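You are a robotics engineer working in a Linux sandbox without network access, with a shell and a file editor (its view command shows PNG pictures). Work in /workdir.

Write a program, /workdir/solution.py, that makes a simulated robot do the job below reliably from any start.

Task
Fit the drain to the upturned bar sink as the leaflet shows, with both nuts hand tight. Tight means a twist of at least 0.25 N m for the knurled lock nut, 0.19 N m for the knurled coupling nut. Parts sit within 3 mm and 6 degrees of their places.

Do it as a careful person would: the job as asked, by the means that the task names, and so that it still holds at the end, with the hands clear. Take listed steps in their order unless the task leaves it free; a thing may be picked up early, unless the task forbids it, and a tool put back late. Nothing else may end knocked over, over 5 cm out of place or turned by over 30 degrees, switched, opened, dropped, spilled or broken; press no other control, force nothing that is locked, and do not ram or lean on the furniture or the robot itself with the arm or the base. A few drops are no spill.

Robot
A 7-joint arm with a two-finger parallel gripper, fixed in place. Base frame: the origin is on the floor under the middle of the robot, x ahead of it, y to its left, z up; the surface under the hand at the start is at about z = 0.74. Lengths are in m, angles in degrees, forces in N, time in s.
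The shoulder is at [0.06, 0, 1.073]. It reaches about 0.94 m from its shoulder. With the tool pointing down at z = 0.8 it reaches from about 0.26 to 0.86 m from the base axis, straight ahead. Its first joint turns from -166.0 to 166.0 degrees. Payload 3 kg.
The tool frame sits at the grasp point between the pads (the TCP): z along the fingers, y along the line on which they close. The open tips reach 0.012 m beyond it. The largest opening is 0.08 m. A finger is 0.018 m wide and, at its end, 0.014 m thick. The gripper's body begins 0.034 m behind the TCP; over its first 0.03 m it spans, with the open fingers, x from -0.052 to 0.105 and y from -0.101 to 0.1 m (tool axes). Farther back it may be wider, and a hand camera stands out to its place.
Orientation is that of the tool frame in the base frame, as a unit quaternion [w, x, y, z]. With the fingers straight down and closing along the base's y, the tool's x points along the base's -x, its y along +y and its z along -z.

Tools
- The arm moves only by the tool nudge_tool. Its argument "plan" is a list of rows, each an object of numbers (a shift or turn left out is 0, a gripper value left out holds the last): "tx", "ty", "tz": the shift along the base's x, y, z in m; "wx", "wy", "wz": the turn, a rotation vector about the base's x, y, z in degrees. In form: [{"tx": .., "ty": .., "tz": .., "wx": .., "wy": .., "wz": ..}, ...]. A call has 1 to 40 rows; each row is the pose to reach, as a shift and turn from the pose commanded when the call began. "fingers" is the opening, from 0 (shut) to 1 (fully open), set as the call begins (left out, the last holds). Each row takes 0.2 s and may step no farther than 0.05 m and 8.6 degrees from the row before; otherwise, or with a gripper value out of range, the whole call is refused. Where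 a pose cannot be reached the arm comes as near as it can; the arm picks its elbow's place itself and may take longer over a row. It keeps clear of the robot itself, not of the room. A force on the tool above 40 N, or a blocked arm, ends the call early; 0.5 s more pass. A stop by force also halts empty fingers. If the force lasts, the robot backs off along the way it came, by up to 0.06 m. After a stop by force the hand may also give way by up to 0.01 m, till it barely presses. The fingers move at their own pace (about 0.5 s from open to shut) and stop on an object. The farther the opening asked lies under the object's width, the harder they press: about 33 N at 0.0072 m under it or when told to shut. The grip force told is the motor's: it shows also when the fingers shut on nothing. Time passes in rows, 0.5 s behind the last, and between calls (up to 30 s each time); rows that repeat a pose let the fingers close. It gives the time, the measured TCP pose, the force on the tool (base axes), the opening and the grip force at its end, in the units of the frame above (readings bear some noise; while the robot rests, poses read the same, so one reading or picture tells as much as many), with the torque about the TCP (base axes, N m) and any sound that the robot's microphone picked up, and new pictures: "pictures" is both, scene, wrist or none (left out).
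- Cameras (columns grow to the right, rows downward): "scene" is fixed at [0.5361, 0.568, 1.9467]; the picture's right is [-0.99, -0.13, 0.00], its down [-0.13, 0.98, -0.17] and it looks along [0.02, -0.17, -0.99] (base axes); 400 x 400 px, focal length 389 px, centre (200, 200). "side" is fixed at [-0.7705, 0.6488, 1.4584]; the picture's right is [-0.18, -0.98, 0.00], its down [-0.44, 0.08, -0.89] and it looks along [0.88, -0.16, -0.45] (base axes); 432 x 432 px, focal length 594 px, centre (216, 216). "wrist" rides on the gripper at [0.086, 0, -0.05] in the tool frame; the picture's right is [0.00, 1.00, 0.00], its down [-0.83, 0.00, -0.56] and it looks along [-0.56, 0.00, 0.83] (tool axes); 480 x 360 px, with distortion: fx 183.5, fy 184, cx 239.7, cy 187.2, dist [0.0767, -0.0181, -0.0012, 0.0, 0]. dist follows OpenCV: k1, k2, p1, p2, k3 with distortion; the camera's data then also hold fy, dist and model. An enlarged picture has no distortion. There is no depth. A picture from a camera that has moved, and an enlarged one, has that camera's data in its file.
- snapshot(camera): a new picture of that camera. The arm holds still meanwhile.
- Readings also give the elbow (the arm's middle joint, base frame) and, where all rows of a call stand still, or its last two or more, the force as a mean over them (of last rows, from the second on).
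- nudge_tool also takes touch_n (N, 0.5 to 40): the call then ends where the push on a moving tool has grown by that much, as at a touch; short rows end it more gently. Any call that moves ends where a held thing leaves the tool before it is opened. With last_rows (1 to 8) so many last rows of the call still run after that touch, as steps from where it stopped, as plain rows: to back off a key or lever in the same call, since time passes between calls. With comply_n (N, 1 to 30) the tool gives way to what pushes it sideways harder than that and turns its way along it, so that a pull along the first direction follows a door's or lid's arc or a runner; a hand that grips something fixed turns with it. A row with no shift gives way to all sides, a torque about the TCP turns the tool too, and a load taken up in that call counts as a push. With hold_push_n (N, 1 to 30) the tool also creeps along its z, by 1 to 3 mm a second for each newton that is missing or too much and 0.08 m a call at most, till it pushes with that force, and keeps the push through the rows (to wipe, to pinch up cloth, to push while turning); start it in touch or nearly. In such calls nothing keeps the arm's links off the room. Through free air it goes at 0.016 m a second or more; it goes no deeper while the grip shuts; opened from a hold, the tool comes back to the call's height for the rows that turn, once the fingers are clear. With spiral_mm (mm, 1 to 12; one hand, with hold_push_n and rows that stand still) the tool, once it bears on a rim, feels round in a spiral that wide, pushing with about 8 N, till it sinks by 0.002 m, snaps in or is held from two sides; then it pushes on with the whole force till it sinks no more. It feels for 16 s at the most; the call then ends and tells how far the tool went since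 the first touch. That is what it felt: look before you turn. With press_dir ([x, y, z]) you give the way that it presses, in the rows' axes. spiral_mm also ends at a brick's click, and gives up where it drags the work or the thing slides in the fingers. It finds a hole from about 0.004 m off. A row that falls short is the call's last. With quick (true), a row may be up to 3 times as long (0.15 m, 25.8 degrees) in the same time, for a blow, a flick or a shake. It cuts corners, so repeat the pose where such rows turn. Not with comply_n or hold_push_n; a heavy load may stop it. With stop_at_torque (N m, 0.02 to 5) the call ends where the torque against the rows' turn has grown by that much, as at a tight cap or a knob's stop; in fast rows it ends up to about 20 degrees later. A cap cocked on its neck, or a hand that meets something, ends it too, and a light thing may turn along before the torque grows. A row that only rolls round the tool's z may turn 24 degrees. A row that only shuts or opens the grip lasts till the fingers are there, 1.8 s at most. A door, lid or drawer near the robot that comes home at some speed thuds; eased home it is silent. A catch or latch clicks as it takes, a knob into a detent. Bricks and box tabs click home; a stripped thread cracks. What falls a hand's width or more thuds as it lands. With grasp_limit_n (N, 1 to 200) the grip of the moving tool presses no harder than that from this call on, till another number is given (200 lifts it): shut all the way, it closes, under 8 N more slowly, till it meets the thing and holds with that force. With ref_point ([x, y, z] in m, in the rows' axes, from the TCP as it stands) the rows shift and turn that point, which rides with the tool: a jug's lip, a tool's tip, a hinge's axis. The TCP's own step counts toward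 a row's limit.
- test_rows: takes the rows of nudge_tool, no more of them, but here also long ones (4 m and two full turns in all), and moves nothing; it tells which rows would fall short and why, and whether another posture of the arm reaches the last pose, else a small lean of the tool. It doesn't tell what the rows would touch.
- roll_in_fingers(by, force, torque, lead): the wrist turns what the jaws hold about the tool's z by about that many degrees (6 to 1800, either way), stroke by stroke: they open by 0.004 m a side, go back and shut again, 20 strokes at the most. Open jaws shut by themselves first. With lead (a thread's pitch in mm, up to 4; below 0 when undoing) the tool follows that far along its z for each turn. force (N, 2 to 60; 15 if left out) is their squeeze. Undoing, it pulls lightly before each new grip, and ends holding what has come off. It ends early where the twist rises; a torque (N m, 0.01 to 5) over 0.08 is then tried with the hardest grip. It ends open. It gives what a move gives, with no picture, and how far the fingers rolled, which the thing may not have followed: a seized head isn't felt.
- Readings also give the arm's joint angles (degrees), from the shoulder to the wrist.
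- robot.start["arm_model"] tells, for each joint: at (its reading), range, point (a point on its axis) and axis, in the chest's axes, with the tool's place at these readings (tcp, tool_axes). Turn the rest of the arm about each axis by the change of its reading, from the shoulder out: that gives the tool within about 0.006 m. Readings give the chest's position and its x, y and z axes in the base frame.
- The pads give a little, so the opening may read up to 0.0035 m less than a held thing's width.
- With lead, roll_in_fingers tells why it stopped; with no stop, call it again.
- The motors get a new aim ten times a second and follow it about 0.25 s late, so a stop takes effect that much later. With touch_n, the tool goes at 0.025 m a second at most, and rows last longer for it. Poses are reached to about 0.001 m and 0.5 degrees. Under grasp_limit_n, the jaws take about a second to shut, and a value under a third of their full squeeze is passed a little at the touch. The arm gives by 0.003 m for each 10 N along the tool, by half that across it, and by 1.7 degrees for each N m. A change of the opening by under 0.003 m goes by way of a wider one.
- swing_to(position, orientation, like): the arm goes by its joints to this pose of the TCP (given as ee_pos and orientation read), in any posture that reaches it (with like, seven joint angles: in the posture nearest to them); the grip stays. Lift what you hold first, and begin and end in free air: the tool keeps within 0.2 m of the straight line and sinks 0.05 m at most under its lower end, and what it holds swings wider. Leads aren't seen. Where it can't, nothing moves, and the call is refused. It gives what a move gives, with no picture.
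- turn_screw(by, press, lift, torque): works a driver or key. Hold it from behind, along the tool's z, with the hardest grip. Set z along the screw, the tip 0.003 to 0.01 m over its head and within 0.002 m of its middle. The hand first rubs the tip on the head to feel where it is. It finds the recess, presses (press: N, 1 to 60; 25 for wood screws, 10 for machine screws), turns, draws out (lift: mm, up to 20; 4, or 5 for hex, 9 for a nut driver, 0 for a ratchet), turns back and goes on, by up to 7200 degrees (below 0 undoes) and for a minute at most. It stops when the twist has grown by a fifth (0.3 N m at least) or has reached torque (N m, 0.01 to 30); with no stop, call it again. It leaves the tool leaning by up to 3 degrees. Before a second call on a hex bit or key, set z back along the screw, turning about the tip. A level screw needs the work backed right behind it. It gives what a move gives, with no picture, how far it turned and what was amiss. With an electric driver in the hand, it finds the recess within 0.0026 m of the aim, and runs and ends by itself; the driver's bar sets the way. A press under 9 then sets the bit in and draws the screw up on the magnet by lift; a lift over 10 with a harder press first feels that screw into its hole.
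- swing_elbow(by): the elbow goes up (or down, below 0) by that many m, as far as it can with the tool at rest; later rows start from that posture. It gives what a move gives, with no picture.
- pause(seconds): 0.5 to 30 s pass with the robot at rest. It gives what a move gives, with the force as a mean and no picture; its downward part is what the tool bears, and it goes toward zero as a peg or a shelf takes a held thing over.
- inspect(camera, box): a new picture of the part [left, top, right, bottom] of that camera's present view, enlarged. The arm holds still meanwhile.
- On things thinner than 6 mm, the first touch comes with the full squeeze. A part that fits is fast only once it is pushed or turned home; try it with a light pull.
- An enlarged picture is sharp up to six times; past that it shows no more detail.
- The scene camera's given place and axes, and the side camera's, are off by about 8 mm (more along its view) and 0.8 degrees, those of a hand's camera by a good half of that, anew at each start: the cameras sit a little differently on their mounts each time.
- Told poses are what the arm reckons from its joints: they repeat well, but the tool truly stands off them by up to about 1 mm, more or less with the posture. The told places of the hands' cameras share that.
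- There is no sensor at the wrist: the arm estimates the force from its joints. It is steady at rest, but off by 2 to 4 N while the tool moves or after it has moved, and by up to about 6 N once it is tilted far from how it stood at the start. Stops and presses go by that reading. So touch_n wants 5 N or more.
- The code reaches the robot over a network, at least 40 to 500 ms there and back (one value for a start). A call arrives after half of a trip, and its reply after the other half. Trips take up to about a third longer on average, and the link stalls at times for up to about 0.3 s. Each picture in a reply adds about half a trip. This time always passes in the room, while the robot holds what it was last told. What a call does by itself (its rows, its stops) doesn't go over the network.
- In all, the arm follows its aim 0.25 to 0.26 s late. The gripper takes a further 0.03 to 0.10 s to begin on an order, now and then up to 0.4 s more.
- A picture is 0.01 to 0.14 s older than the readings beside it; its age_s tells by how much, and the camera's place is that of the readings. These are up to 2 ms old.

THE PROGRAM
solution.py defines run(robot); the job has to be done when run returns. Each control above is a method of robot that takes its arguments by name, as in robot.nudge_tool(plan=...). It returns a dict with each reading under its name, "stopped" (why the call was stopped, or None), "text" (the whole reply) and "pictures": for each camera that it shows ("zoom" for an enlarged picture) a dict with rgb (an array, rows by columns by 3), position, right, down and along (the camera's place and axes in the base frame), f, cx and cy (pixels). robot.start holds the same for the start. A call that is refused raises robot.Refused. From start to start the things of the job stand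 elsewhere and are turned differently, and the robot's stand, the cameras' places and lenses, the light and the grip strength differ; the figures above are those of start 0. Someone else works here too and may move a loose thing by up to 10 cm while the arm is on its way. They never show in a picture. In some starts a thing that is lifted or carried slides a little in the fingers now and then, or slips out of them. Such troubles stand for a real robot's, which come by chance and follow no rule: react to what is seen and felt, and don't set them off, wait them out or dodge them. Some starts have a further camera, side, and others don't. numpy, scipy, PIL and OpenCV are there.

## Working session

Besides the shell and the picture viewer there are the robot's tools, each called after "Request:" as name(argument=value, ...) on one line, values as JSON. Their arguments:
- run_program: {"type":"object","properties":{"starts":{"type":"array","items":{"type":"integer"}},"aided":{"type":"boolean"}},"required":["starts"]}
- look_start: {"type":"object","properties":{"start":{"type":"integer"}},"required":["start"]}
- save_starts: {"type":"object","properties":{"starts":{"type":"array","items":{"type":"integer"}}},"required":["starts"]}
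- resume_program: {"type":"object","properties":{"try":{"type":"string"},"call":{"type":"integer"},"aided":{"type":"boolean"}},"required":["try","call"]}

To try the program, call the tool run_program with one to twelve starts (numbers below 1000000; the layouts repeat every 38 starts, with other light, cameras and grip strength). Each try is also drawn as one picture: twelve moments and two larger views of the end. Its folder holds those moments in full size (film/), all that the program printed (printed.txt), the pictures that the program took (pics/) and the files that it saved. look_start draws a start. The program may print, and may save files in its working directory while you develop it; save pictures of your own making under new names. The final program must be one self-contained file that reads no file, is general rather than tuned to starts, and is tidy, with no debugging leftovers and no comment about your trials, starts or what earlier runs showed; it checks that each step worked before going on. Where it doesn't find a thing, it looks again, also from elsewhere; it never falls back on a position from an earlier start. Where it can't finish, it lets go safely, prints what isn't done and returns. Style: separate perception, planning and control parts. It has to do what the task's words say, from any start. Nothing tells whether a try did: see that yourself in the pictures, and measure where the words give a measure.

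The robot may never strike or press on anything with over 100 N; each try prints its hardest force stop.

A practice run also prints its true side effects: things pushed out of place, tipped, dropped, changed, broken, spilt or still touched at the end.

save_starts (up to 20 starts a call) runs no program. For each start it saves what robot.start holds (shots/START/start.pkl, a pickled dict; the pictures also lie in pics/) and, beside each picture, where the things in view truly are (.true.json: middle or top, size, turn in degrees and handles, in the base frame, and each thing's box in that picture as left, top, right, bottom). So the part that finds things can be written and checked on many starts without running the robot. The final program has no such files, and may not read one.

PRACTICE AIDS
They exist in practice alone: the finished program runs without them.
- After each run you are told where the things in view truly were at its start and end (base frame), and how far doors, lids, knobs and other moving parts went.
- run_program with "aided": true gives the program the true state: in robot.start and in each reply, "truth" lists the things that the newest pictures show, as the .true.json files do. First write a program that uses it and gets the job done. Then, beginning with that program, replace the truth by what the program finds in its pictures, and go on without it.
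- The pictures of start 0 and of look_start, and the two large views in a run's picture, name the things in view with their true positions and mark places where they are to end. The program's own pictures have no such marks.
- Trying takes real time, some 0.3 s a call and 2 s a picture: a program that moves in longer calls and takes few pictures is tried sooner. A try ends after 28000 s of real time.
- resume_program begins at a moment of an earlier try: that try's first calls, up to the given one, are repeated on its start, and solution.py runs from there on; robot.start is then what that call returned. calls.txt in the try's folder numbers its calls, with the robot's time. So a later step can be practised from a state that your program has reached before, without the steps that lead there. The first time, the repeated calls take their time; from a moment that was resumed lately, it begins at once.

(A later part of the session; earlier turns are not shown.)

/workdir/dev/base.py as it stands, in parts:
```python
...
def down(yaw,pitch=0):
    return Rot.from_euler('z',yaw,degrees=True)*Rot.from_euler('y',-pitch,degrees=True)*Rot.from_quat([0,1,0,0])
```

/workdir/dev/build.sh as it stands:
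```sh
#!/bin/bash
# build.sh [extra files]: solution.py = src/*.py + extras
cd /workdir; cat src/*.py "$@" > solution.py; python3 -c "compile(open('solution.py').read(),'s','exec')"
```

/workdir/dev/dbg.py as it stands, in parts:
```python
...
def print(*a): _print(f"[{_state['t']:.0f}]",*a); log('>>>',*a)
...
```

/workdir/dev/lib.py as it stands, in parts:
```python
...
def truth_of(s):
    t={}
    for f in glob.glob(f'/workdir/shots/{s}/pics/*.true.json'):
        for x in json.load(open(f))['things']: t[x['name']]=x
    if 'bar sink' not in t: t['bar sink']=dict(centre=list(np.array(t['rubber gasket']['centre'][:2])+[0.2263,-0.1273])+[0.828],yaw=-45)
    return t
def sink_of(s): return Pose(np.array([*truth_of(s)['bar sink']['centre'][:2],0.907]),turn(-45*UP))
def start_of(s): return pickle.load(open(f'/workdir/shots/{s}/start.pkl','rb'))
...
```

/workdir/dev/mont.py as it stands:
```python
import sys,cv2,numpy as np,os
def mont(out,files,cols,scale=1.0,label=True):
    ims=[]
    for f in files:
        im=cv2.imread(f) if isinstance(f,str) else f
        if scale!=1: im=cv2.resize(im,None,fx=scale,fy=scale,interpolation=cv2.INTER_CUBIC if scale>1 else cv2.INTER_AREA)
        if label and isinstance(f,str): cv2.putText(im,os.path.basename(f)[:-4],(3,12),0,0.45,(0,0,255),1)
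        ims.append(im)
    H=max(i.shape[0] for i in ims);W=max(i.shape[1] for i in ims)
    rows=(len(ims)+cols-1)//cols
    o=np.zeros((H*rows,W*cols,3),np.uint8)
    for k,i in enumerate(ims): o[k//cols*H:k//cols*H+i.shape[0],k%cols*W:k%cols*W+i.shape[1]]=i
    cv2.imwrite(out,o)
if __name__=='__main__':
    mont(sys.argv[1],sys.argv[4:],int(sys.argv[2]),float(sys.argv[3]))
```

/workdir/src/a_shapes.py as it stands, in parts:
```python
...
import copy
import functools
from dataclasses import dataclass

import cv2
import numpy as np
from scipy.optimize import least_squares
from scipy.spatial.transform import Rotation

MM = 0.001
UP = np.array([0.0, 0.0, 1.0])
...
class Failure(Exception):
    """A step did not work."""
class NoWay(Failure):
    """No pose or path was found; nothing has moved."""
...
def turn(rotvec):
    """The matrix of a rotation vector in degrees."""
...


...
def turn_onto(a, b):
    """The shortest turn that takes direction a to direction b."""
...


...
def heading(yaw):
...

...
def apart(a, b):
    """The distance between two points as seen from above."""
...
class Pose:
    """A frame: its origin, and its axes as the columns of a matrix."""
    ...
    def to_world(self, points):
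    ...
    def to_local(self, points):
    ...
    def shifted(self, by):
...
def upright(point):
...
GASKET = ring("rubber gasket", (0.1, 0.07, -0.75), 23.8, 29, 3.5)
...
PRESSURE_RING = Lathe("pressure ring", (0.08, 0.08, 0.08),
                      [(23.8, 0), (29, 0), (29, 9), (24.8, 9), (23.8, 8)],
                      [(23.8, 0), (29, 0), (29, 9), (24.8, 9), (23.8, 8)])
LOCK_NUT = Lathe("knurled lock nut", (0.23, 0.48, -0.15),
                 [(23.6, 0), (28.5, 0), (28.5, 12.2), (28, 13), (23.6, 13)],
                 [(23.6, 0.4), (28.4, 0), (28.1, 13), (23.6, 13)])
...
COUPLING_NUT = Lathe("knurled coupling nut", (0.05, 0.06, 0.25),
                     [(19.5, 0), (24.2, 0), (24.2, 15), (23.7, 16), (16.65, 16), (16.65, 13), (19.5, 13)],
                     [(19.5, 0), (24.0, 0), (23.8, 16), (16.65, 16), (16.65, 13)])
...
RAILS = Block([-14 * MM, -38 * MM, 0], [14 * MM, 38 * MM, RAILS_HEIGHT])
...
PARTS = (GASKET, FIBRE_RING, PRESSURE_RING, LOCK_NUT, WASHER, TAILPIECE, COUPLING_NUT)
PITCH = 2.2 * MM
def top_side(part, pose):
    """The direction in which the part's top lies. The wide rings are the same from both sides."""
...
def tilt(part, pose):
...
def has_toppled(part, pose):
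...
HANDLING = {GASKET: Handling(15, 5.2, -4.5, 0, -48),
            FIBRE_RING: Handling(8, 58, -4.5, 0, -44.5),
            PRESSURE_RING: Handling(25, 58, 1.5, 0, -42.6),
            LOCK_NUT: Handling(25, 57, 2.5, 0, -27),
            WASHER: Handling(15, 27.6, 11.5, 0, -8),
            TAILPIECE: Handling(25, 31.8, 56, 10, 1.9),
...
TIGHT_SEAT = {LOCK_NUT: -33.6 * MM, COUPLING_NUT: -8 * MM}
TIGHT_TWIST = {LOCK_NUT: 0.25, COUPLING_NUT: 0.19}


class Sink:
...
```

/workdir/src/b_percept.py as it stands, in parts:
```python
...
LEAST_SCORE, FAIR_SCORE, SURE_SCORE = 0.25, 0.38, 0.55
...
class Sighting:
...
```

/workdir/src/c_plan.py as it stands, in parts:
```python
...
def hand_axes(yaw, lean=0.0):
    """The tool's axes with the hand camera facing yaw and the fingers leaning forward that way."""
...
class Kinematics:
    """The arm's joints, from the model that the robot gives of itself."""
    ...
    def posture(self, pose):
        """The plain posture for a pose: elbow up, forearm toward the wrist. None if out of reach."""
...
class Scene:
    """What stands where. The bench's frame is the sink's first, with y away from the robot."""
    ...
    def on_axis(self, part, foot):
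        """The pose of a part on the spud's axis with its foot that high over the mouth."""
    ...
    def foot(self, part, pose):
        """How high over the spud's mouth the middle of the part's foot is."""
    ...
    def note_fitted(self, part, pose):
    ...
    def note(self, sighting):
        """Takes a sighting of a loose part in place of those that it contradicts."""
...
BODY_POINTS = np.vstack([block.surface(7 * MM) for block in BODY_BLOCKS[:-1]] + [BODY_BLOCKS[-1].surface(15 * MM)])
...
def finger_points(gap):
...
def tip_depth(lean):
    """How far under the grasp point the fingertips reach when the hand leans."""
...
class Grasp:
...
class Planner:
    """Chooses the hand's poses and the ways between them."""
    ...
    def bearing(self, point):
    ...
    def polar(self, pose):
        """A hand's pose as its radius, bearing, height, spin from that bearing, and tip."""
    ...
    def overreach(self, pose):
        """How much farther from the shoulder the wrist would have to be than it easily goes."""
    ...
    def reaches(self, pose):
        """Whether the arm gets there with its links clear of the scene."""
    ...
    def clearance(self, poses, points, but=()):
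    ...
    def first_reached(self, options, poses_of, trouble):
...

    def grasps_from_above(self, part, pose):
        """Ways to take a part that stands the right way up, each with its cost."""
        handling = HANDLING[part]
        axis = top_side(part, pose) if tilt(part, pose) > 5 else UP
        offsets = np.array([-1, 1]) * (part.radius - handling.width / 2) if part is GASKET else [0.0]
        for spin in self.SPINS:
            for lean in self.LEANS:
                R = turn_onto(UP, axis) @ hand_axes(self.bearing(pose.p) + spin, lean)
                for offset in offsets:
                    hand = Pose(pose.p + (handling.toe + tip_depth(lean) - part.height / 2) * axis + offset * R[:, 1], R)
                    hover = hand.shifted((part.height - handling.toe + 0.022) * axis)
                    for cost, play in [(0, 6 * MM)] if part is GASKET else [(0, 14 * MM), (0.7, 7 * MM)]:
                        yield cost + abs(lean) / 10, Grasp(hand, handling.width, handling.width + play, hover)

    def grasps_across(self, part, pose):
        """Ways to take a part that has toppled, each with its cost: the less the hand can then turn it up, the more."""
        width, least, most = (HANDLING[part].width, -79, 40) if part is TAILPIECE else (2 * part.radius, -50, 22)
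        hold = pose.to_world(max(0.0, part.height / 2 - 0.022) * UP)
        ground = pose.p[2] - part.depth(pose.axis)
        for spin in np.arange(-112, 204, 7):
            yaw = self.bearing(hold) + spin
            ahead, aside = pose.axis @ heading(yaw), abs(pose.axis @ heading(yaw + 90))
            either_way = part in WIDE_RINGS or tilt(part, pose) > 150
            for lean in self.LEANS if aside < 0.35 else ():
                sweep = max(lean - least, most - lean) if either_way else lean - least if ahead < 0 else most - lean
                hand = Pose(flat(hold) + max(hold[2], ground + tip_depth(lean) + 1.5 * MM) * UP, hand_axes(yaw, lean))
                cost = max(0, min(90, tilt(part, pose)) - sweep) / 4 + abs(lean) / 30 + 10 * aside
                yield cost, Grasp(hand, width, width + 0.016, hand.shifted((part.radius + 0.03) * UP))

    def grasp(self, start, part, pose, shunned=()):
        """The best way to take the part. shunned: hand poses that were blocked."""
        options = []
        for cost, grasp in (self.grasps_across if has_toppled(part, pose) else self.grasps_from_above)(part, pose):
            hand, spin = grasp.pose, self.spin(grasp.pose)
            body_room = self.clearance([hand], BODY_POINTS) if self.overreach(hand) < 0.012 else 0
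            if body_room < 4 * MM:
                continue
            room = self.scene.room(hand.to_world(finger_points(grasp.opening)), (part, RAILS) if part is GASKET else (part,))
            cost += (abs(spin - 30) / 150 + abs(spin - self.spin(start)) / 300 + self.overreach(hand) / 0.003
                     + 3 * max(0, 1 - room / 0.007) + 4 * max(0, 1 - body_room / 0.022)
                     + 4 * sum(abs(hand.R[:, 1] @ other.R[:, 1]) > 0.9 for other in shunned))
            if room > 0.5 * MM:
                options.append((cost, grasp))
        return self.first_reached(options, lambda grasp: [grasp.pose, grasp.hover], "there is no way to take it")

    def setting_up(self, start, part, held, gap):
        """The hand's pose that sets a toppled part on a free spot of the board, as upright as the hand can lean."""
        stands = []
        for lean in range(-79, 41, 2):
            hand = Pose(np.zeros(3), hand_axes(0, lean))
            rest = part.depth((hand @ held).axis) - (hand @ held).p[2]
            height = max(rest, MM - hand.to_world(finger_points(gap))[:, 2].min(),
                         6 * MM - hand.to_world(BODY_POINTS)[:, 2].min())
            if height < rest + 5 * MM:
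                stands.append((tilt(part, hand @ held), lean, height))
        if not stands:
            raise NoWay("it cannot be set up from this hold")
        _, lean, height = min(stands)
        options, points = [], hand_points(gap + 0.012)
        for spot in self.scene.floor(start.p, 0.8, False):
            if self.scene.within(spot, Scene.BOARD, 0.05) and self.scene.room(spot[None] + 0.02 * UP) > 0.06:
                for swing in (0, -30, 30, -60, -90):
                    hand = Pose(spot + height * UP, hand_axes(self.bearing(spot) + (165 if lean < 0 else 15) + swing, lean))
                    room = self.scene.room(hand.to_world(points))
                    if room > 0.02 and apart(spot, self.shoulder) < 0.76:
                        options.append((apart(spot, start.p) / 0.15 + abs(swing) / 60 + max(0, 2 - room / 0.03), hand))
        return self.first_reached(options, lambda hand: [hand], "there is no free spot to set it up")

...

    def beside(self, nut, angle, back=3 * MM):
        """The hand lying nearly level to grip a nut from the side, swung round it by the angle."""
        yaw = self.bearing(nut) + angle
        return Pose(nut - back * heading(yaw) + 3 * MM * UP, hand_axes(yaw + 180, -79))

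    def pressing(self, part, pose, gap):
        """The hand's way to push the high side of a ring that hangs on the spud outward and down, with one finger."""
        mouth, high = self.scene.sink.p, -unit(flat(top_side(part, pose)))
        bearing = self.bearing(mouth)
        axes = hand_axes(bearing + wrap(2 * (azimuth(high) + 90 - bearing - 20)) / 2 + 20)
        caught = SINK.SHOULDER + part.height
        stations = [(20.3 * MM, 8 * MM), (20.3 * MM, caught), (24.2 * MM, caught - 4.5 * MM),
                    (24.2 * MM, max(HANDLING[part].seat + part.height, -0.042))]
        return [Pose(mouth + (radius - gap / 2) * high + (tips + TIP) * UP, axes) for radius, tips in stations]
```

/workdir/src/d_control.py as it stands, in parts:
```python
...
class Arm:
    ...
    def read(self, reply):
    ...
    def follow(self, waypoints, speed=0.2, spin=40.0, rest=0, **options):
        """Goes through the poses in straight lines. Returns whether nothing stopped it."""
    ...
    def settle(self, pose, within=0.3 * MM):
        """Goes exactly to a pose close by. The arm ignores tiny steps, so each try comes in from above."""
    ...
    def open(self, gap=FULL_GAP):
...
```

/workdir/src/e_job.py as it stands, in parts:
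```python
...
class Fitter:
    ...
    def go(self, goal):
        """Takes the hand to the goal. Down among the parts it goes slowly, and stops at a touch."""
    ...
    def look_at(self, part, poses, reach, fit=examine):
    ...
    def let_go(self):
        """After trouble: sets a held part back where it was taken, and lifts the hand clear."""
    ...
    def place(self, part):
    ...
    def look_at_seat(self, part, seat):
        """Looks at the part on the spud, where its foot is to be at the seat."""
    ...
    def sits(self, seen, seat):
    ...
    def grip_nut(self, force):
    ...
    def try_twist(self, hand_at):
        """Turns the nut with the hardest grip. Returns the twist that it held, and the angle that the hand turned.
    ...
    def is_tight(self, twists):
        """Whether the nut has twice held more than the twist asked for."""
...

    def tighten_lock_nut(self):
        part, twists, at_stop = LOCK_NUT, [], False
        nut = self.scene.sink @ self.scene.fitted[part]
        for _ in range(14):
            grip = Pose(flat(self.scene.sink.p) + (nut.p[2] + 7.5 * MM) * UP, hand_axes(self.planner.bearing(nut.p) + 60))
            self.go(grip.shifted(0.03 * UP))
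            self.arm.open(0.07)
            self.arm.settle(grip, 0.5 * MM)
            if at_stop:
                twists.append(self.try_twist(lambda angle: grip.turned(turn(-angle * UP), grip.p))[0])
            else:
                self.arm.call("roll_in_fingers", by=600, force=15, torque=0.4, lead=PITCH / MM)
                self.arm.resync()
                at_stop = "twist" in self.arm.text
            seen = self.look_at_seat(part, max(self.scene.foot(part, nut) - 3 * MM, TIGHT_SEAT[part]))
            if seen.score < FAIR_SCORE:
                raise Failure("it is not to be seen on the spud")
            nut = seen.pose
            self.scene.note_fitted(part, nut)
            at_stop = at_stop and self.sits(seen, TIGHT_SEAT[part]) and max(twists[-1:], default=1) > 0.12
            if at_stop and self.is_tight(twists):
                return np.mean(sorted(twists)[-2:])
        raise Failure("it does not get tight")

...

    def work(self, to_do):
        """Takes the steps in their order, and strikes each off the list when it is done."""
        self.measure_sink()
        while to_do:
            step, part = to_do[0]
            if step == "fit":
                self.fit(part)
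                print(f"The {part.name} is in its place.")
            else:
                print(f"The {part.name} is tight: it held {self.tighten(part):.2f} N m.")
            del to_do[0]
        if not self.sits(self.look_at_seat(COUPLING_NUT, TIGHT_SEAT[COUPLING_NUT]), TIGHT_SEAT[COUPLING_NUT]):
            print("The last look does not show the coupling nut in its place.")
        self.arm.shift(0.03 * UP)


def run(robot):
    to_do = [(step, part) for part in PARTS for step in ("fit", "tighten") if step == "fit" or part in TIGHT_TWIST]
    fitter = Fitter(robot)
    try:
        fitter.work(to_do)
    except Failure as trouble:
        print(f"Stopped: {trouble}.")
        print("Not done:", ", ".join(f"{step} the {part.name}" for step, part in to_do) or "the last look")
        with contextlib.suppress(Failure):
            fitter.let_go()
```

```bash
cd /workdir && cp -r src /tmp/src_026 && python3 - <<'EOF'
import re
p='src/c_plan.py'; s=open(p).read()
old=s[s.index("    def grasps_from_above(self, part, pose):"):s.index("    def grasps_across(self, part, pose):")]
new='''    def from_above(self, part, pose, spin, lean, roll=0.0, offset=(0.0, 0.0), play=14 * MM):
        """A grasp of a part that stands the right way up. offset: ahead of its middle, and toward one finger."""
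        handling, yaw = HANDLING[part], self.bearing(pose.p) + spin
        axis = top_side(part, pose) if tilt(part, pose) > 5 else UP
        rise = handling.toe + tip_depth(lean) + handling.width / 2 * abs(np.sin(np.radians(roll))) - part.height / 2
        hand = Pose(pose.p, turn_onto(UP, axis)) @ Pose(
            rise * UP + offset[0] * heading(yaw) + offset[1] * heading(yaw + 90), turn(roll * heading(yaw)) @ hand_axes(yaw, lean))
        return Grasp(hand, handling.width, handling.width + play, hand.shifted((part.height - handling.toe + 0.022) * axis))

    def grasps_from_above(self, part, pose):
        """Ways to take a part that stands the right way up, each with its cost. The soft gasket is taken by its wall."""
        wall = part.radius - HANDLING[part].width / 2
        grips = [(0, -wall, 6 * MM), (0, wall, 6 * MM)] if part is GASKET else [(0, 0, 14 * MM), (0.7, 0, 7 * MM)]
        for spin, lean, (cost, aside, play) in itertools.product(self.SPINS, self.LEANS, grips):
            yield cost + abs(lean) / 10, self.from_above(part, pose, spin, lean, 0, (0, aside), play)

    def grasps_at_stretch(self, part, pose):
        """Ways to take a part at the end of the arm's reach, each trimmed for the most reach and room."""
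        def grasp(x):
            return self.from_above(part, pose, x[0], x[1], x[2], (x[3] * MM, 0), 10 * MM)

        def strain(x):
            hand = grasp(x).pose
            cramp = max(0.0, 9 * MM - self.clearance([hand], BODY_POINTS))
            return (self.overreach(hand) / (3 * MM)) ** 2 + (cramp / (3 * MM)) ** 2 + (x[2] / 5) ** 2 + (x[3] / 5) ** 2

        for spin in (135, 160, 185) if part is not GASKET and not has_toppled(part, pose) else ():
            best = minimize(strain, [spin, -35, 0, 0], method="Powell", bounds=[(90, 198), (-62, 0), (-4, 4), (-6, 6)])
            yield best.fun, grasp(best.x)

'''
s=s.replace(old,new)
old=s[s.index("    def grasp(self, start, part, pose, shunned=()):"):s.index("    def setting_up(")]
new='''    def best_grasp(self, start, part, grasps, shunned):
        options = []
        for cost, grasp in grasps:
            hand, spin = grasp.pose, self.spin(grasp.pose)
            body_room = self.clearance([hand], BODY_POINTS) if self.overreach(hand) < 0.012 else 0
            if body_room < 3 * MM:
                continue
            room = self.scene.room(hand.to_world(finger_points(grasp.opening)), (part, RAILS) if part is GASKET else (part,))
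            cost += (abs(spin - 30) / 150 + abs(spin - self.spin(start)) / 300 + self.overreach(hand) / 0.003
                     + 3 * max(0, 1 - room / 0.007) + 4 * max(0, 1 - body_room / 0.022)
                     + 4 * sum(abs(hand.R[:, 1] @ other.R[:, 1]) > 0.9 for other in shunned))
            if room > 0.5 * MM:
                options.append((cost, grasp))
        return self.first_reached(options, lambda grasp: [grasp.pose, grasp.hover], "there is no way to take it")

    def grasp(self, start, part, pose, shunned=()):
        """The best way to take the part. shunned: hand poses that were blocked."""
        plain = self.grasps_across if has_toppled(part, pose) else self.grasps_from_above
        try:
            return self.best_grasp(start, part, plain(part, pose), shunned)
        except NoWay:
            return self.best_grasp(start, part, self.grasps_at_stretch(part, pose), shunned)

'''
s=s.replace(old,new)
old=s[s.index("    def beside(self, nut, angle, back=3 * MM):"):s.index("    def pressing(")]
new='''    def on_nut(self, part, middle, turned, back=0.0):
        """The hand on a nut that it has turned by that angle, or drawn back from there.

        The lock nut is taken from above. Over the coupling nut stands the tailpiece, so there the hand lies nearly level.
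        """
        middle, yaw = middle - PITCH * turned / 360 * UP, self.bearing(middle) - turned
        if part is LOCK_NUT:
            return Pose(middle + (7.5 * MM + back) * UP, hand_axes(yaw + 105))
        return Pose(middle - (3 * MM + back) * heading(yaw - 25) + 3 * MM * UP, hand_axes(yaw + 155, -79))

'''
s=s.replace(old,new)
open(p,'w').write(s)

p='src/a_shapes.py'; s=open(p).read()
s=s.replace("import functools\n","import functools\nimport itertools\n").replace("import least_squares\n","import least_squares, minimize\n")
s=s.replace('''TIGHT_TWIST = {LOCK_NUT: 0.25, COUPLING_NUT: 0.19}
''','''TIGHT_TWIST = {LOCK_NUT: 0.25, COUPLING_NUT: 0.19}
LONGEST_STROKE = {LOCK_NUT: 145, COUPLING_NUT: 70}
''')
open(p,'w').write(s)

p='src/e_job.py'; s=open(p).read()
old=s[s.index("    def tighten_lock_nut(self):"):s.index("    def work(self, to_do):")]
new='''    def turn_home(self, part):
        """Works the nut like a ratchet, with a light grip till it is down. Returns the twist that it then held."""
        nut = (self.scene.sink @ self.scene.fitted[part]).p
        opening, turned, twists = HANDLING[part].width + 0.012, 35, []

        def hand_at(angle, back=0.0):
            return self.planner.on_nut(part, nut, angle, back)

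        def swing_back():
            self.arm.follow([hand_at(angle) for angle in np.linspace(turned, 0, 10)], rest=2)

        def angle_to_go():
            return 360 * (self.scene.foot(part, upright(nut)) - TIGHT_SEAT[part]) / PITCH

        self.go(hand_at(turned, 0.065))
        self.arm.open(opening)
        if not self.arm.follow([hand_at(turned)], 0.025, touch_n=10):
            raise Failure("the fingers met something beside the nut")
        for count in range(32):
            swing_back()
            seen = self.look_at(part, [upright(nut)], (5 * MM, 5 * MM, 2.5 * MM))
            if seen.fit < 0.25:
                raise Failure("the nut is not to be seen between the fingers")
            nut = nut + (seen.pose.p - nut) * (1.0 if apart(seen.pose.p, nut) > 2 * MM else 0.6 * UP)
            self.arm.settle(hand_at(0), 0.6 * MM)
            self.grip_nut(15)
            turned = np.clip(angle_to_go(), 70, LONGEST_STROKE[part])
            self.arm.follow([hand_at(angle) for angle in np.linspace(0, turned, int(turned / 5) + 1)[1:]], spin=30)
            self.arm.open(opening)
            nut = nut - PITCH * turned / 360 * UP
            if count > 18 or angle_to_go() < 80:
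                swing_back()
                twist, turned = self.try_twist(hand_at)
                twists.append(twist)
                if self.is_tight(twists):
                    self.arm.follow([hand_at(turned, 0.065)], 0.05)
                    return np.mean(sorted(twists)[-2:])
        raise Failure("it does not get tight")

    def tighten(self, part):
        """Returns the twist that the nut has held, once it is also seen to be all the way down."""
        for _ in range(3):
            twist = None
            try:
                twist = self.turn_home(part)
            except Failure as trouble:
                print(f"The {part.name}: {trouble}.")
                self.let_go()
            seen = self.look_at_seat(part, TIGHT_SEAT[part])
            if seen.score > FAIR_SCORE:
                self.scene.note_fitted(part, seen.pose)
            if twist and self.sits(seen, TIGHT_SEAT[part]):
                return twist
        raise Failure(f"the {part.name} could not be tightened")

'''
s=s.replace(old,new)
s=s.replace('''        if not self.sits(self.look_at_seat(COUPLING_NUT, TIGHT_SEAT[COUPLING_NUT]), TIGHT_SEAT[COUPLING_NUT]):
            print("The last look does not show the coupling nut in its place.")
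''','')
s=s.replace(''' for step, part in to_do) or "the last look")''',''' for step, part in to_do))''')
open(p,'w').write(s)
EOF
cat > dev/t10.py <<'EOF'
from lib import *
import time
from multiprocessing import Pool
def one(s):
    st=start_of(s); T=truth_of(s); K=Kinematics(st); sc=Scene(sink_of(s)); P=Planner(K,sc)
    for p in PARTS:
        if p.name in T: sc.note(Sighting(p,upright(T[p.name]['centre']),1.0))
    start=Pose(sc.sink.p+0.05*UP,hand_axes(P.bearing(sc.sink.p))); o=f'{s:2d} '
    for p in PARTS:
        if p not in sc.loose: continue
        t=time.time()
        try:
            g=P.grasp(start,p,sc.loose[p].pose); q=P.polar(g.pose)
            o+=f"|{q[3]:4.0f},{q[4]:2.0f},{q[5]:3.0f} o{P.overreach(g.pose)*1000:.0f} b{P.clearance([g.pose],BODY_POINTS)*1000:2.0f}"
        except NoWay: o+='| NOWAY '
        del sc.loose[p]
    for p in (LOCK_NUT,COUPLING_NUT):
        m=sc.on_axis(p,TIGHT_SEAT[p]).p
        o+=' '+str(all(P.reaches(P.on_nut(p,m,a)) for a in (0,35,LONGEST_STROKE[p])))
    return o
with Pool(4) as pool:
    for o in pool.map(one,range(38)): print(o)
EOF
cd dev && time python3 t10.py
```

```text
 0 |  28, 0, -0 o0 b38|   0, 0,  0 o0 b40|-105,-0,  0 o0 b22|  30, 0, -8 o0 b34|  15, 0,  0 o0 b27|  45, 0,  0 o0 b12|  30, 0,  0 o0 b33 True True
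 1 |  28, 0, -0 o0 b38|   0, 0,  0 o0 b37| NOWAY |  45, 0, -8 o0 b19| -60,-0, 38 o0 b20|  45, 0,  0 o0 b12|  30, 0,  0 o0 b33 True False
 2 |  28, 0, -0 o0 b38|   0, 0,  0 o0 b40| -90,-0,  0 o0 b36|  30, 0,-15 o0 b25|  30, 0,  0 o0 b39|  30, 0,  0 o0 b12| -15, 0,  0 o0 b21 True True
 3 |  27, 0, -0 o0 b37| -15, 0,  0 o0 b40|  30, 0, -0 o0 b38|  15, 0,  0 o0 b25|  30, 0,  0 o0 b39|  30, 0,  0 o0 b12|  30, 0,  0 o0 b33 True True
 4 |  28, 0, -0 o0 b37|   0, 0,  0 o0 b40|  30, 0, -0 o0 b38|  15, 0, -0 o0 b35|  30, 0,  0 o0 b29|  30, 0,  0 o0 b12|  30, 0,  0 o0 b33 True True
 5 |  28, 0, -0 o0 b38|   0, 0,  0 o0 b40|  30, 0, -0 o0 b38| 180,-0, 30 o2 b25|  30, 0,  0 o0 b39|  30, 0,  0 o0 b12|  75, 0, -0 o0 b33 True True
 6 |  28, 0, -0 o0 b38|   0, 0,  0 o0 b40|  30, 0, -0 o0 b38|  15, 0,  0 o0 b28|  30, 0,  0 o0 b39| -15, 0,  0 o0 b12|  30, 0,  0 o0 b33 True True
 7 |  28, 0, -0 o0 b38| -15, 0,  0 o0 b40|  15, 0, -8 o0 b27|  30, 0, -8 o0 b34|  30, 0,  0 o0 b39|  30, 0,  0 o0 b12|  30, 0,  0 o0 b33 True True
 8 |  27, 0, -0 o0 b38| -15, 0,  0 o0 b40|  30, 0, -0 o0 b38|  30, 0, -0 o0 b24|  75, 0, -0 o0 b25|  30, 0,  0 o0 b12|  90, 0, -0 o0 b27 True True
 9 |  28, 0, -0 o0 b38| -15, 0,  0 o0 b40| 180,-0, 30 o0 b28|  30, 0, -0 o0 b35|  30, 0,  0 o0 b39|  45, 0,  0 o0 b12|  15, 0,  0 o0 b20 True True
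10 |  27, 0, -0 o0 b38| -15, 0,  0 o0 b40|  30, 0, -0 o0 b34|   0, 0,  0 o0 b35|  30, 0,  0 o0 b39|  30, 0,  0 o0 b12|  30, 0,  0 o0 b33 True True
11 |  28, 0, -0 o0 b38| -15, 0,  0 o0 b37|  30, 0, -0 o0 b35|  30, 0, -0 o0 b35| 105, 0, -8 o0 b10|  30, 0,  0 o0 b12|  30, 0,  0 o0 b33 True True
12 |  28, 0, -0 o0 b38| -15, 0,  0 o0 b40|  30, 0, -0 o0 b38|  30, 0,-15 o0 b25|  75, 0, -0 o0 b34|  30, 0,  0 o0 b12|  30, 0,  0 o0 b33 True True
13 |  27, 0, -0 o0 b38| -15, 0,  0 o0 b40|  30, 0, -0 o0 b38|   0, 0,  0 o0 b28|   0, 0,  0 o0 b36|  30, 0,  0 o0 b12|  45, 0,  0 o0 b28 True True
14 |  27, 0, -0 o0 b38| -15, 0,  0 o0 b40| -90,-0,  0 o0 b35|  30, 0, -0 o0 b35|  45, 0,  0 o0 b24|  30, 0,  0 o0 b12|  75, 0, -0 o0 b27 True True
15 |  28, 0, -0 o0 b38|   0, 0,  0 o0 b40|  30, 0, -8 o0 b31| 150,-0, 30 o0 b22|  30, 0,  0 o0 b39|  30, 0,  0 o0 b12|  30, 0,  0 o0 b33 True True
16 |  28, 0, -0 o0 b38| -15, 0,  0 o0 b40| -90,-0,  0 o0 b28|  30, 0, -0 o0 b35|  60, 0,  0 o0 b21|  30, 0,  0 o0 b12|  30, 0,  0 o0 b33 True True
17 |  28, 0, -0 o0 b38|   0, 0,  0 o0 b40|  30, 0, -0 o0 b38|  15, 0,-15 o0 b25|  30, 0,  0 o0 b27|  30, 0,  0 o0 b12|  30, 0,  0 o0 b33 True True
18 |  28, 0, -0 o0 b38| -15, 0,  0 o0 b40|  30, 0, -0 o0 b35|  30, 0, -0 o0 b35|  15, 0, -8 o0 b22|  30, 0,  0 o0 b12|  30, 0,  0 o0 b33 True True
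19 |  28, 0, -0 o0 b38|   0, 0,  0 o0 b40|  30, 0, -0 o0 b24|  15, 0,-15 o0 b25|  30, 0,  0 o0 b20|  30, 0,  0 o0 b12|  30, 0,  0 o0 b33 True True
20 |  28, 0, -0 o0 b38|   0, 0,  0 o0 b40|  30, 0, -0 o0 b38|  30, 0, -8 o0 b34| -15, 0,  0 o0 b22|  30, 0,  0 o0 b12|  30, 0,  0 o0 b33 True True
21 |  28, 0, -0 o0 b38| -15, 0,  0 o0 b37|  30, 0, -0 o0 b38|  45, 0, -0 o0 b35|  75, 0, -0 o0 b23|  30, 0,  0 o0 b12|  45, 0,  0 o0 b33 True True
22 |  32, 0, -0 o0 b29|   0, 0,  0 o0 b40|  30, 0, -0 o0 b38| -15, 0,  0 o0 b35|  30, 0,  0 o0 b39|  30, 0,  0 o0 b12|  90, 0, -0 o0 b21 True False
23 |  28, 0, -0 o0 b38|   0, 0,  0 o0 b40|  15, 0, -0 o0 b38|   0, 0,  0 o0 b35|  45, 0,  0 o0 b21|  30, 0,  0 o0 b12|  75, 0, -0 o0 b33 True True
24 |  28, 0, -0 o0 b38|   0, 0,  0 o0 b40|  15, 0,  0 o0 b25|  -0, 0,-15 o4 b25|  45, 0,  0 o0 b36|  30, 0,  0 o0 b12|   0, 0,  0 o0 b25 True True
25 |  28, 0, -0 o0 b37|   0, 0,  0 o0 b40|  30, 0, -0 o0 b26|  15, 0, -0 o0 b35|   0, 0,  0 o0 b29|  30, 0,  0 o0 b12|   0, 0,  0 o0 b24 True True
26 |  28, 0, -0 o0 b37| -15, 0,  0 o0 b40|  15, 0,  0 o0 b25|  30, 0, -0 o0 b35|  30, 0,  0 o0 b39|  45, 0,  0 o0 b12|  30, 0,  0 o0 b33 True True
27 |  28, 0, -0 o0 b37| -15, 0,  0 o0 b40|  30, 0, -0 o0 b38| -90,-0,  0 o0 b35|  30, 0,  0 o0 b39|  30, 0,  0 o0 b12|  75, 0, -0 o0 b33 True True
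28 |  32, 0, -0 o0 b30|   0, 0,  0 o0 b40|  15, 0,  0 o0 b27| -15, 0,  0 o0 b35|  30, 0,  0 o0 b39|  30, 0,  0 o0 b12|  30, 0,  0 o0 b33 True True
29 |  28, 0, -0 o0 b38|   0, 0,  0 o0 b40|  15, 0, -0 o0 b38| 165,-0, 30 o0 b25|  30, 0,  0 o0 b39|  30, 0,  0 o0 b12|  30, 0,  0 o0 b33 True True
30 |  28, 0, -0 o0 b38| -15, 0,  0 o0 b40|  30, 0, -0 o0 b32|  30, 0, -0 o0 b35|  45, 0,  0 o0 b23|  30, 0,  0 o0 b12| -15, 0,  0 o0 b29 True True
31 |  28, 0, -0 o0 b38| -15, 0,  0 o0 b40|  30, 0, -0 o0 b35|  30, 0,-15 o0 b25|  30, 0,  0 o0 b39|  30, 0,  0 o0 b12|  30, 0,  0 o0 b33 True True
32 |  28, 0, -0 o0 b38|   0, 0,  0 o0 b37|  30, 0, -8 o0 b37|  60, 0, -0 o0 b35|  30, 0,  0 o0 b39|  30, 0,  0 o0 b12|  30, 0,  0 o0 b33 True True
33 |  28, 0, -0 o0 b38|   0, 0,  0 o0 b40|  30, 0, -0 o0 b28| 180,-0, 22 o0 b26|  30, 0,  0 o0 b39|  60, 0, -0 o0 b12|  30, 0,  0 o0 b33 True False
34 |  28, 0, -0 o0 b38|   0, 0,  0 o0 b40|  30, 0, -0 o0 b36|  30, 0, -8 o0 b23|  30, 0,  0 o0 b39|  75, 0, -0 o0 b12|  30, 0, -8 o0 b28 True True
35 |  28, 0, -0 o0 b38|   0, 0,  0 o0 b40|  30, 0, -0 o0 b38| -90,-0,  0 o0 b31|  30, 0,  0 o0 b39|  45, 0,  0 o0 b12|  30, 0,  0 o0 b33 True True
36 |  28, 0, -0 o0 b38|   0, 0,  0 o0 b40|  30, 0, -0 o0 b38|  30, 0, -0 o0 b35|  30, 0,  0 o0 b34|  30, 0,  0 o0 b12| -15, 0,  0 o0 b21 True True
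37 |  27, 0, -0 o0 b38|   0, 0,  0 o0 b40|  30, 0, -0 o0 b35|  30, 0, -0 o0 b35|  75, 0, -0 o0 b29| -15, 0,  0 o0 b12|  30, 0,  0 o0 b33 True True
real	1m18.287s
user	2m28.547s
sys	0m0.118s
```

```bash
cd /workdir && cat > dev/t11.py <<'EOF'
from lib import *
import time
s=1
st=start_of(s); T=truth_of(s); K=Kinematics(st); sc=Scene(sink_of(s)); P=Planner(K,sc)
pose=upright(T['pressure ring']['centre']); part=PRESSURE_RING
t=time.time()
for c,g in P.grasps_at_stretch(part,pose):
    print(c,P.polar(g.pose),P.overreach(g.pose),P.clearance([g.pose],BODY_POINTS),P.reaches(g.pose),P.reaches(g.hover),time.time()-t)
for x in [(184,-34,4,3),(184,-34,-4,3),(184,-36,4,0)]:
    g=P.from_above(part,pose,x[0],x[1],x[2],(x[3]*MM,0)); print(x,P.overreach(g.pose),P.clearance([g.pose],BODY_POINTS))
    q=g.pose.to_world(BODY_POINTS); d=[sc.room(x[None]) for x in q]; i=np.argsort(d)[:6]; print(BODY_POINTS[i]*1000,np.array(d)[i]*1000, sc.sink.to_local(q[i])*1000)
for s in (1,22,33,0,5,28):
    st=start_of(s); K=Kinematics(st); sc=Scene(sink_of(s)); P=Planner(K,sc)
    m=sc.on_axis(COUPLING_NUT,-0.008).p
    print(s,apart(m,P.shoulder),[(a,int(P.reaches(P.on_nut(COUPLING_NUT,m,a))),round(P.overreach(P.on_nut(COUPLING_NUT,m,a))*1000)) for a in range(-50,91,10)])
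EOF
cd dev && time python3 t11.py
```

```text
16.960725563820773 [  0.8792  65.5703   0.7663 142.7434   4.8157  59.2655] 0.006141143019351314 -0.000808831924240954 False True 0.17830157279968262
93.26596265194027 [  0.8865  65.2809   0.7649 166.6262   0.0869  24.8333] 0.02642191389423698 -0.0027682891561953936 False False 0.2942807674407959
29.052164394239874 [  0.8789  65.5423   0.7665 147.7813   4.7417  56.8318] 0.001031521695016524 -0.006546244987562393 True True 0.35413622856140137
(184, -34, 4, 3) 0.00376320444618794 0.006317548448171471
[[ -46.       46.     -129.0909]
 [ -20.       81.6    -100.    ]
 [ -20.       74.8    -100.    ]
 [ -20.       88.4    -100.    ]
 [ -46.       46.     -114.5455]
 [ -46.       46.     -100.    ]] [6.3175 6.3378 7.0464 7.0699 7.5779 8.8382] [[-111.1323   59.6716  -55.4072]
 [ -93.7405  109.0391  -62.479 ]
 [ -99.9218  106.2451  -62.9534]
 [ -87.5591  111.833   -62.0047]
 [-113.7159   67.4298  -67.4365]
 [-116.2995   75.188   -79.4659]]
(184, -34, -4, 3) 0.0046633264475473 -0.004723825531585839
[[ -46.       46.     -129.0909]
 [ -46.       46.     -114.5455]
 [ -32.8571   46.     -129.0909]
 [ -46.       46.     -100.    ]
 [ -32.8571   46.     -114.5455]
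 [ -20.       74.8    -100.    ]] [-4.7238 -1.9305  0.1032  0.8629  2.9013  4.9608] [[-100.7969   64.3431  -61.8248]
 [-104.9135   71.4084  -73.8541]
 [-104.8175   74.4831  -54.4933]
 [-109.0301   78.4737  -85.8835]
 [-108.9341   81.5484  -66.5227]
 [ -90.8041  110.3663  -73.389 ]]
(184, -36, 4, 0) 0.004402235408298538 0.005739899694186389
[[ -46.       46.     -129.0909]
 [ -20.       81.6    -100.    ]
 [ -20.       74.8    -100.    ]
 [ -46.       46.     -114.5455]
 [ -20.       88.4    -100.    ]
 [ -46.       46.     -100.    ]] [5.7399 6.5088 7.1463 7.222  7.3041 8.7041] [[-110.9792   59.9931  -59.266 ]
 [ -93.7997  109.6062  -65.0153]
 [ -99.9811  106.8122  -65.4896]
 [-113.7525   68.1219  -71.0049]
 [ -87.6184  112.4001  -64.541 ]
 [-116.5259   76.2508  -82.7437]]
1 0.6916396532877508 [(-50, 0, 0), (-40, 0, 0), (-30, 0, 0), (-20, 0, 0), (-10, 0, 0), (0, 0, 0), (10, 1, 0), (20, 1, 0), (30, 1, 0), (40, 1, 0), (50, 1, 0), (60, 1, 0), (70, 1, 0), (80, 1, 0), (90, 0, 28)]
22 0.6859575861523801 [(-50, 0, 0), (-40, 0, 0), (-30, 0, 0), (-20, 0, 0), (-10, 0, 0), (0, 0, 0), (10, 1, 0), (20, 1, 0), (30, 1, 0), (40, 1, 0), (50, 1, 0), (60, 1, 0), (70, 1, 0), (80, 1, 0), (90, 0, 23)]
33 0.685074302539513 [(-50, 0, 0), (-40, 0, 0), (-30, 0, 0), (-20, 0, 0), (-10, 0, 0), (0, 0, 0), (10, 1, 0), (20, 1, 0), (30, 1, 0), (40, 1, 0), (50, 1, 0), (60, 1, 0), (70, 1, 0), (80, 1, 0), (90, 0, 22)]
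0 0.6351451881263055 [(-50, 0, 0), (-40, 0, 0), (-30, 0, 0), (-20, 0, 0), (-10, 0, 0), (0, 1, 0), (10, 1, 0), (20, 1, 0), (30, 1, 0), (40, 1, 0), (50, 1, 0), (60, 1, 0), (70, 1, 0), (80, 1, 0), (90, 1, 0)]
5 0.6427373102597982 [(-50, 0, 0), (-40, 0, 0), (-30, 0, 0), (-20, 0, 0), (-10, 0, 0), (0, 1, 0), (10, 1, 0), (20, 1, 0), (30, 1, 0), (40, 1, 0), (50, 1, 0), (60, 1, 0), (70, 1, 0), (80, 1, 0), (90, 1, 0)]
28 0.6329774245579379 [(-50, 0, 0), (-40, 0, 0), (-30, 0, 0), (-20, 0, 0), (-10, 0, 0), (0, 1, 0), (10, 1, 0), (20, 1, 0), (30, 1, 0), (40, 1, 0), (50, 1, 0), (60, 1, 0), (70, 1, 0), (80, 1, 0), (90, 1, 0)]
real	0m1.448s
user	0m1.553s
sys	0m0.052s
```

```bash
cd /workdir && python3 - <<'EOF'
p='src/c_plan.py'; s=open(p).read()
old=s[s.index("        for spin in (135, 160, 185) if part"):s.index("    def grasps_across(")]
new='''        for spin in (135, 160, 185) if part is not GASKET and not has_toppled(part, pose) else ():
            simplex = [spin, -35, 0, 0] + np.vstack([np.zeros(4), np.diag([-6, -5, 3, 3])])
            best = minimize(strain, simplex[0], method="Nelder-Mead", options={"initial_simplex": simplex},
                            bounds=[(90, 198), (-62, 0), (-4, 4), (-6, 6)])
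            yield best.fun, grasp(best.x)

'''
s=s.replace(old,new)
s=s.replace('''    def pressing(''','''    def stroke(self, part, middle):
        """The first and last angle of the longest stroke on the nut that the arm can make."""
        for length in range(LONGEST_STROKE[part], 45, -10):
            for first in (0, 10, -10, 20, 30):
                if all(self.reaches(self.on_nut(part, middle, first + share * length)) for share in (0, 0.5, 1)):
                    return first, first + length
        raise NoWay("the hand cannot get round it")

    def pressing(''')
open(p,'w').write(s)
p='src/e_job.py'; s=open(p).read()
s=s.replace('''        opening, turned, twists = HANDLING[part].width + 0.012, 35, []

        def hand_at(angle, back=0.0):
            return self.planner.on_nut(part, nut, angle, back)
''','''        first, last = self.planner.stroke(part, nut)
        opening, turned, twists = HANDLING[part].width + 0.012, 35, []

        def hand_at(angle, back=0.0):
            return self.planner.on_nut(part, nut + PITCH * first / 360 * UP, first + angle, back)
''')
s=s.replace("turned = np.clip(angle_to_go(), 70, LONGEST_STROKE[part])","turned = min(max(angle_to_go(), 70), last - first)")
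open(p,'w').write(s)
EOF
cd dev && python3 t11.py | head -3; cat >> t11.py <<'EOF'
st=start_of(1); K=Kinematics(st); sc=Scene(sink_of(1)); P=Planner(K,sc); m=sc.on_axis(COUPLING_NUT,-0.008).p
for a in range(-10,91,10): print(a,K.posture(P.on_nut(COUPLING_NUT,m,a)),K.posture(P.on_nut(COUPLING_NUT,m,a,0.065)))
EOF
python3 t11.py | tail -11
```

```text
19.7035028800034 [  0.8796  65.5978   0.7663 132.6805  -4.8233  59.5016] 0.007457998037647906 -0.0011483886548174782 False True 0.26979637145996094
3.2821620798740936 [  0.8814  65.3115   0.7673 185.2919   4.2566  34.7496] 0.0033370278273875398 0.005763729672513186 True True 0.3884131908416748
3.2821702369348857 [  0.8814  65.3114   0.7673 185.292    4.2565  34.7461] 0.003336830890164788 0.005764677107252706 True True 0.5690646171569824
-10 None None
0 None [  77.0504   24.0471  -12.5137  127.7831 -135.896    53.7324  -15.9195]
10 [  72.4454   32.0527  -10.4266  114.1709 -123.4549   52.6406  -24.9354] [  75.1762   26.3307   -6.9865  123.9472 -120.7322   58.8533  -24.0392]
20 [  70.6002   34.0221   -5.8027  110.9497 -110.8961   59.6021  -31.7622] [  77.4652   29.9494   -6.2177  118.1985 -106.555    63.9056  -30.0433]
30 [ 72.4074  37.1307  -5.4843 105.9775 -98.7503  65.855  -36.58  ] [ 79.71    34.5263  -6.2057 110.6443 -93.8305  69.6939 -35.2517]
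40 [ 74.0951  41.0645  -5.593   99.3793 -87.8072  72.6933 -40.614 ] [ 81.1667  40.0625  -6.2876 101.194  -82.7525  76.4531 -39.9311]
50 [ 75.2982  45.8764  -5.866   91.0403 -78.1391  80.246  -44.1115] [ 80.8168  46.6623  -5.1831  89.5078 -74.0646  84.8634 -44.141 ]
60 [ 75.696   51.7311  -5.972   80.6432 -69.9404  88.7661 -47.261 ] [ 80.512   54.9371  -5.1368  74.7604 -66.6953  94.0893 -48.4463]
70 [ 75.4805  59.1624  -6.2162  67.3046 -63.1224  98.3722 -50.485 ] [ 79.7058  66.9     -5.7772  53.4753 -61.1045 105.2238 -54.3218]
80 [ 74.0474  70.4096  -5.6491  47.0809 -59.0912 110.4317 -55.179 ] None
90 None None
```

```bash
cd /workdir && dev/build.sh dev/dbg.py
```

```text
(no output)
```

Request:
run_program(starts=[1,33,22,24], aided=true)

```text
start 1: the program ran to its end; ended at 521 s after 242 calls; force stops 0; side effects: none; picture: runs/029_start1/film.png
truly, at the start (base frame, m): rubber gasket middle [0.237, 0.689, 0.759], turned -45.0 degrees; fibre friction ring middle [0.173, 0.781, 0.758], turned -45.0 degrees; pressure ring middle [0.429, 0.803, 0.753], turned 38.0 degrees; flanged washer middle [0.585, 0.426, 0.758], turned 103.0 degrees; chrome tailpiece middle [0.531, 0.37, 0.794], turned -149.0 degrees; knurled lock nut middle [0.086, 0.805, 0.755], turned 41.0 degrees; knurled coupling nut middle [0.672, 0.361, 0.757], turned -164.0 degrees; bar sink middle [0.463, 0.562, 0.828], turned -45.0 degrees
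truly, at the end (base frame, m): rubber gasket middle [0.463, 0.562, 0.861], turned -65.0 degrees; fibre friction ring middle [0.464, 0.562, 0.863], turned -58.0 degrees; pressure ring middle [0.429, 0.803, 0.753], turned 38.0 degrees; flanged washer middle [0.586, 0.426, 0.758], turned 103.0 degrees; chrome tailpiece middle [0.531, 0.37, 0.794], turned -149.0 degrees; knurled lock nut middle [0.086, 0.805, 0.755], turned 41.0 degrees; knurled coupling nut middle [0.672, 0.361, 0.757], turned -164.0 degrees; bar sink middle [0.463, 0.562, 0.828], turned -45.0 degrees; drain job board middle [0.456, 0.555, 0.749], turned -45.0 degrees; crew t-shirt middle [0.116, 1.059, 0.786], its own corners (two of the hem, then the upper outer ends) [[0.207, 1.155, 0.746], [0.121, 1.043, 0.745], [0.111, 1.199, 0.748], [0.212, 1.077, 0.745]], the middle of its top edge [-0.001, 0.988, 0.752], 14% lying open; washing tray middle [0.202, 1.17, 0.765], turned -45.0 degrees
[82] The rubber gasket is in its place.
[132] The fibre friction ring is in its place.
[160] The pressure ring: the fingers met something on the way down.
[192] The pressure ring: the fingers met something on the way down.
[224] The pressure ring: the fingers met something on the way down.
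[256] The pressure ring: the fingers met something on the way down.
[289] The pressure ring: the fingers met something on the way down.
[321] The pressure ring: the fingers met something on the way down.
[354] The pressure ring: the fingers met something on the way down.
[387] The pressure ring: the fingers met something on the way down.
[419] The pressure ring: the fingers met something on the way down.
[451] The pressure ring: the fingers met something on the way down.
[482] The pressure ring: the fingers met something on the way down.
[513] The pressure ring: the fingers met something on the way down.
[517] Stopped: the pressure ring could not be fitted.
[517] Not done: fit the pressure ring, fit the knurled lock nut, tighten the knurled lock nut, fit the flanged washer, fit the chrome tailpiece, fit the knurled coupling nut, tighten the knurled coupling nut

start 33: the program ran to its end; ended at 1376 s after 830 calls; force stops 0; side effects: none; picture: runs/029_start33/film.png
truly, at the start (base frame, m): rubber gasket middle [0.272, 0.654, 0.759], turned -45.0 degrees; fibre friction ring middle [0.209, 0.746, 0.758], turned -45.0 degrees; pressure ring middle [0.359, 0.716, 0.753], turned -4.0 degrees; flanged washer middle [0.53, 0.26, 0.758], turned -119.0 degrees; chrome tailpiece middle [0.664, 0.402, 0.794], turned 80.0 degrees; knurled lock nut middle [0.256, 0.827, 0.755], turned -9.0 degrees; knurled coupling nut middle [0.77, 0.248, 0.757], turned -95.0 degrees
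truly, at the end (base frame, m): rubber gasket middle [0.495, 0.53, 0.861], turned -69.0 degrees; fibre friction ring middle [0.495, 0.529, 0.863], turned -78.0 degrees; pressure ring middle [0.495, 0.53, 0.869], turned -32.0 degrees; flanged washer middle [0.495, 0.53, 0.908], turned -99.0 degrees; chrome tailpiece middle [0.495, 0.529, 0.954], turned 68.0 degrees; knurled lock nut middle [0.495, 0.53, 0.88], turned -30.0 degrees; knurled coupling nut middle [0.495, 0.53, 0.907], turned 115.0 degrees; bar sink middle [0.495, 0.53, 0.828], turned -50.0 degrees; drain job board middle [0.491, 0.521, 0.749], turned -45.0 degrees
[104] The rubber gasket: it slipped out of the fingers.
[161] The rubber gasket is in its place.
[211] The fibre friction ring is in its place.
[252] The pressure ring is in its place.
[287] The knurled lock nut: it slipped out of the fingers.
[346] The knurled lock nut is in its place.
[717] The knurled lock nut is tight: it held 0.33 N m.
[773] The flanged washer is in its place.
[797] The chrome tailpiece: it slipped out of the fingers.
[858] The chrome tailpiece is in its place.
[920] The knurled coupling nut is in its place.
[1374] The knurled coupling nut is tight: it held 0.26 N m.

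start 22: the program ran to its end; ended at 1107 s after 609 calls; force stops 0; side effects: none; picture: runs/029_start22/film.png
truly, at the start (base frame, m): rubber gasket middle [0.272, 0.654, 0.759], turned -45.0 degrees; fibre friction ring middle [0.209, 0.746, 0.758], turned -45.0 degrees; pressure ring middle [0.35, 0.722, 0.753], turned -137.0 degrees; flanged washer middle [0.633, 0.245, 0.758], turned 102.0 degrees; chrome tailpiece middle [0.782, 0.216, 0.794], turned -72.0 degrees; knurled lock nut middle [0.205, 0.618, 0.755], turned 40.0 degrees; knurled coupling nut middle [0.593, 0.356, 0.757], turned 16.0 degrees; bar sink middle [0.499, 0.527, 0.828], turned -45.0 degrees
truly, at the end (base frame, m): rubber gasket middle [0.492, 0.528, 0.861], turned -79.0 degrees; fibre friction ring middle [0.493, 0.528, 0.863], turned -70.0 degrees; pressure ring middle [0.494, 0.528, 0.869], turned -170.0 degrees; flanged washer middle [0.494, 0.528, 0.908], turned 125.0 degrees; chrome tailpiece middle [0.494, 0.528, 0.954], turned -41.0 degrees; knurled lock nut middle [0.493, 0.528, 0.88], turned 15.0 degrees; knurled coupling nut middle [0.493, 0.528, 0.907], turned 163.0 degrees; bar sink middle [0.493, 0.528, 0.828], turned -52.0 degrees; drain job board middle [0.491, 0.52, 0.749], turned -45.0 degrees
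[124] The rubber gasket is in its place.
[174] The fibre friction ring is in its place.
[219] The pressure ring is in its place.
[284] The knurled lock nut is in its place.
[576] The knurled lock nut is tight: it held 0.49 N m.
[635] The flanged washer is in its place.
[677] The chrome tailpiece is in its place.
[728] The knurled coupling nut is in its place.
[1104] The knurled coupling nut is tight: it held 0.41 N m.

start 24: the program ran to its end; ended at 1125 s after 696 calls; force stops 0; side effects: none; picture: runs/029_start24/film.png
truly, at the start (base frame, m): rubber gasket middle [0.272, 0.583, 0.759], turned -45.0 degrees; fibre friction ring middle [0.209, 0.675, 0.758], turned -45.0 degrees; pressure ring middle [0.438, 0.684, 0.753], turned 161.0 degrees; flanged washer middle [0.549, 0.232, 0.758], turned -168.0 degrees; chrome tailpiece middle [0.777, 0.337, 0.794], turned -97.0 degrees; knurled lock nut middle [0.378, 0.78, 0.755], turned 63.0 degrees; knurled coupling nut middle [0.733, 0.402, 0.757], turned 4.0 degrees
truly, at the end (base frame, m): rubber gasket middle [0.492, 0.459, 0.861], turned -83.0 degrees; fibre friction ring middle [0.492, 0.458, 0.863], turned -74.0 degrees; pressure ring middle [0.493, 0.458, 0.869], turned 132.0 degrees; flanged washer middle [0.493, 0.459, 0.908], turned -166.0 degrees; chrome tailpiece middle [0.493, 0.458, 0.954], turned -79.0 degrees; knurled lock nut middle [0.492, 0.458, 0.88], turned 30.0 degrees; knurled coupling nut middle [0.492, 0.458, 0.907], turned -150.0 degrees; bar sink middle [0.492, 0.458, 0.828], turned -54.0 degrees; drain job board middle [0.491, 0.45, 0.749], turned -45.0 degrees
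[111] The rubber gasket is in its place.
[158] The fibre friction ring is in its place.
[199] The pressure ring is in its place.
[241] The knurled lock nut is in its place.
[567] The knurled lock nut is tight: it held 0.38 N m.
[610] The flanged washer is in its place.
[649] The chrome tailpiece is in its place.
[693] The knurled coupling nut is in its place.
[1123] The knurled coupling nut is tight: it held 0.28 N m.
```

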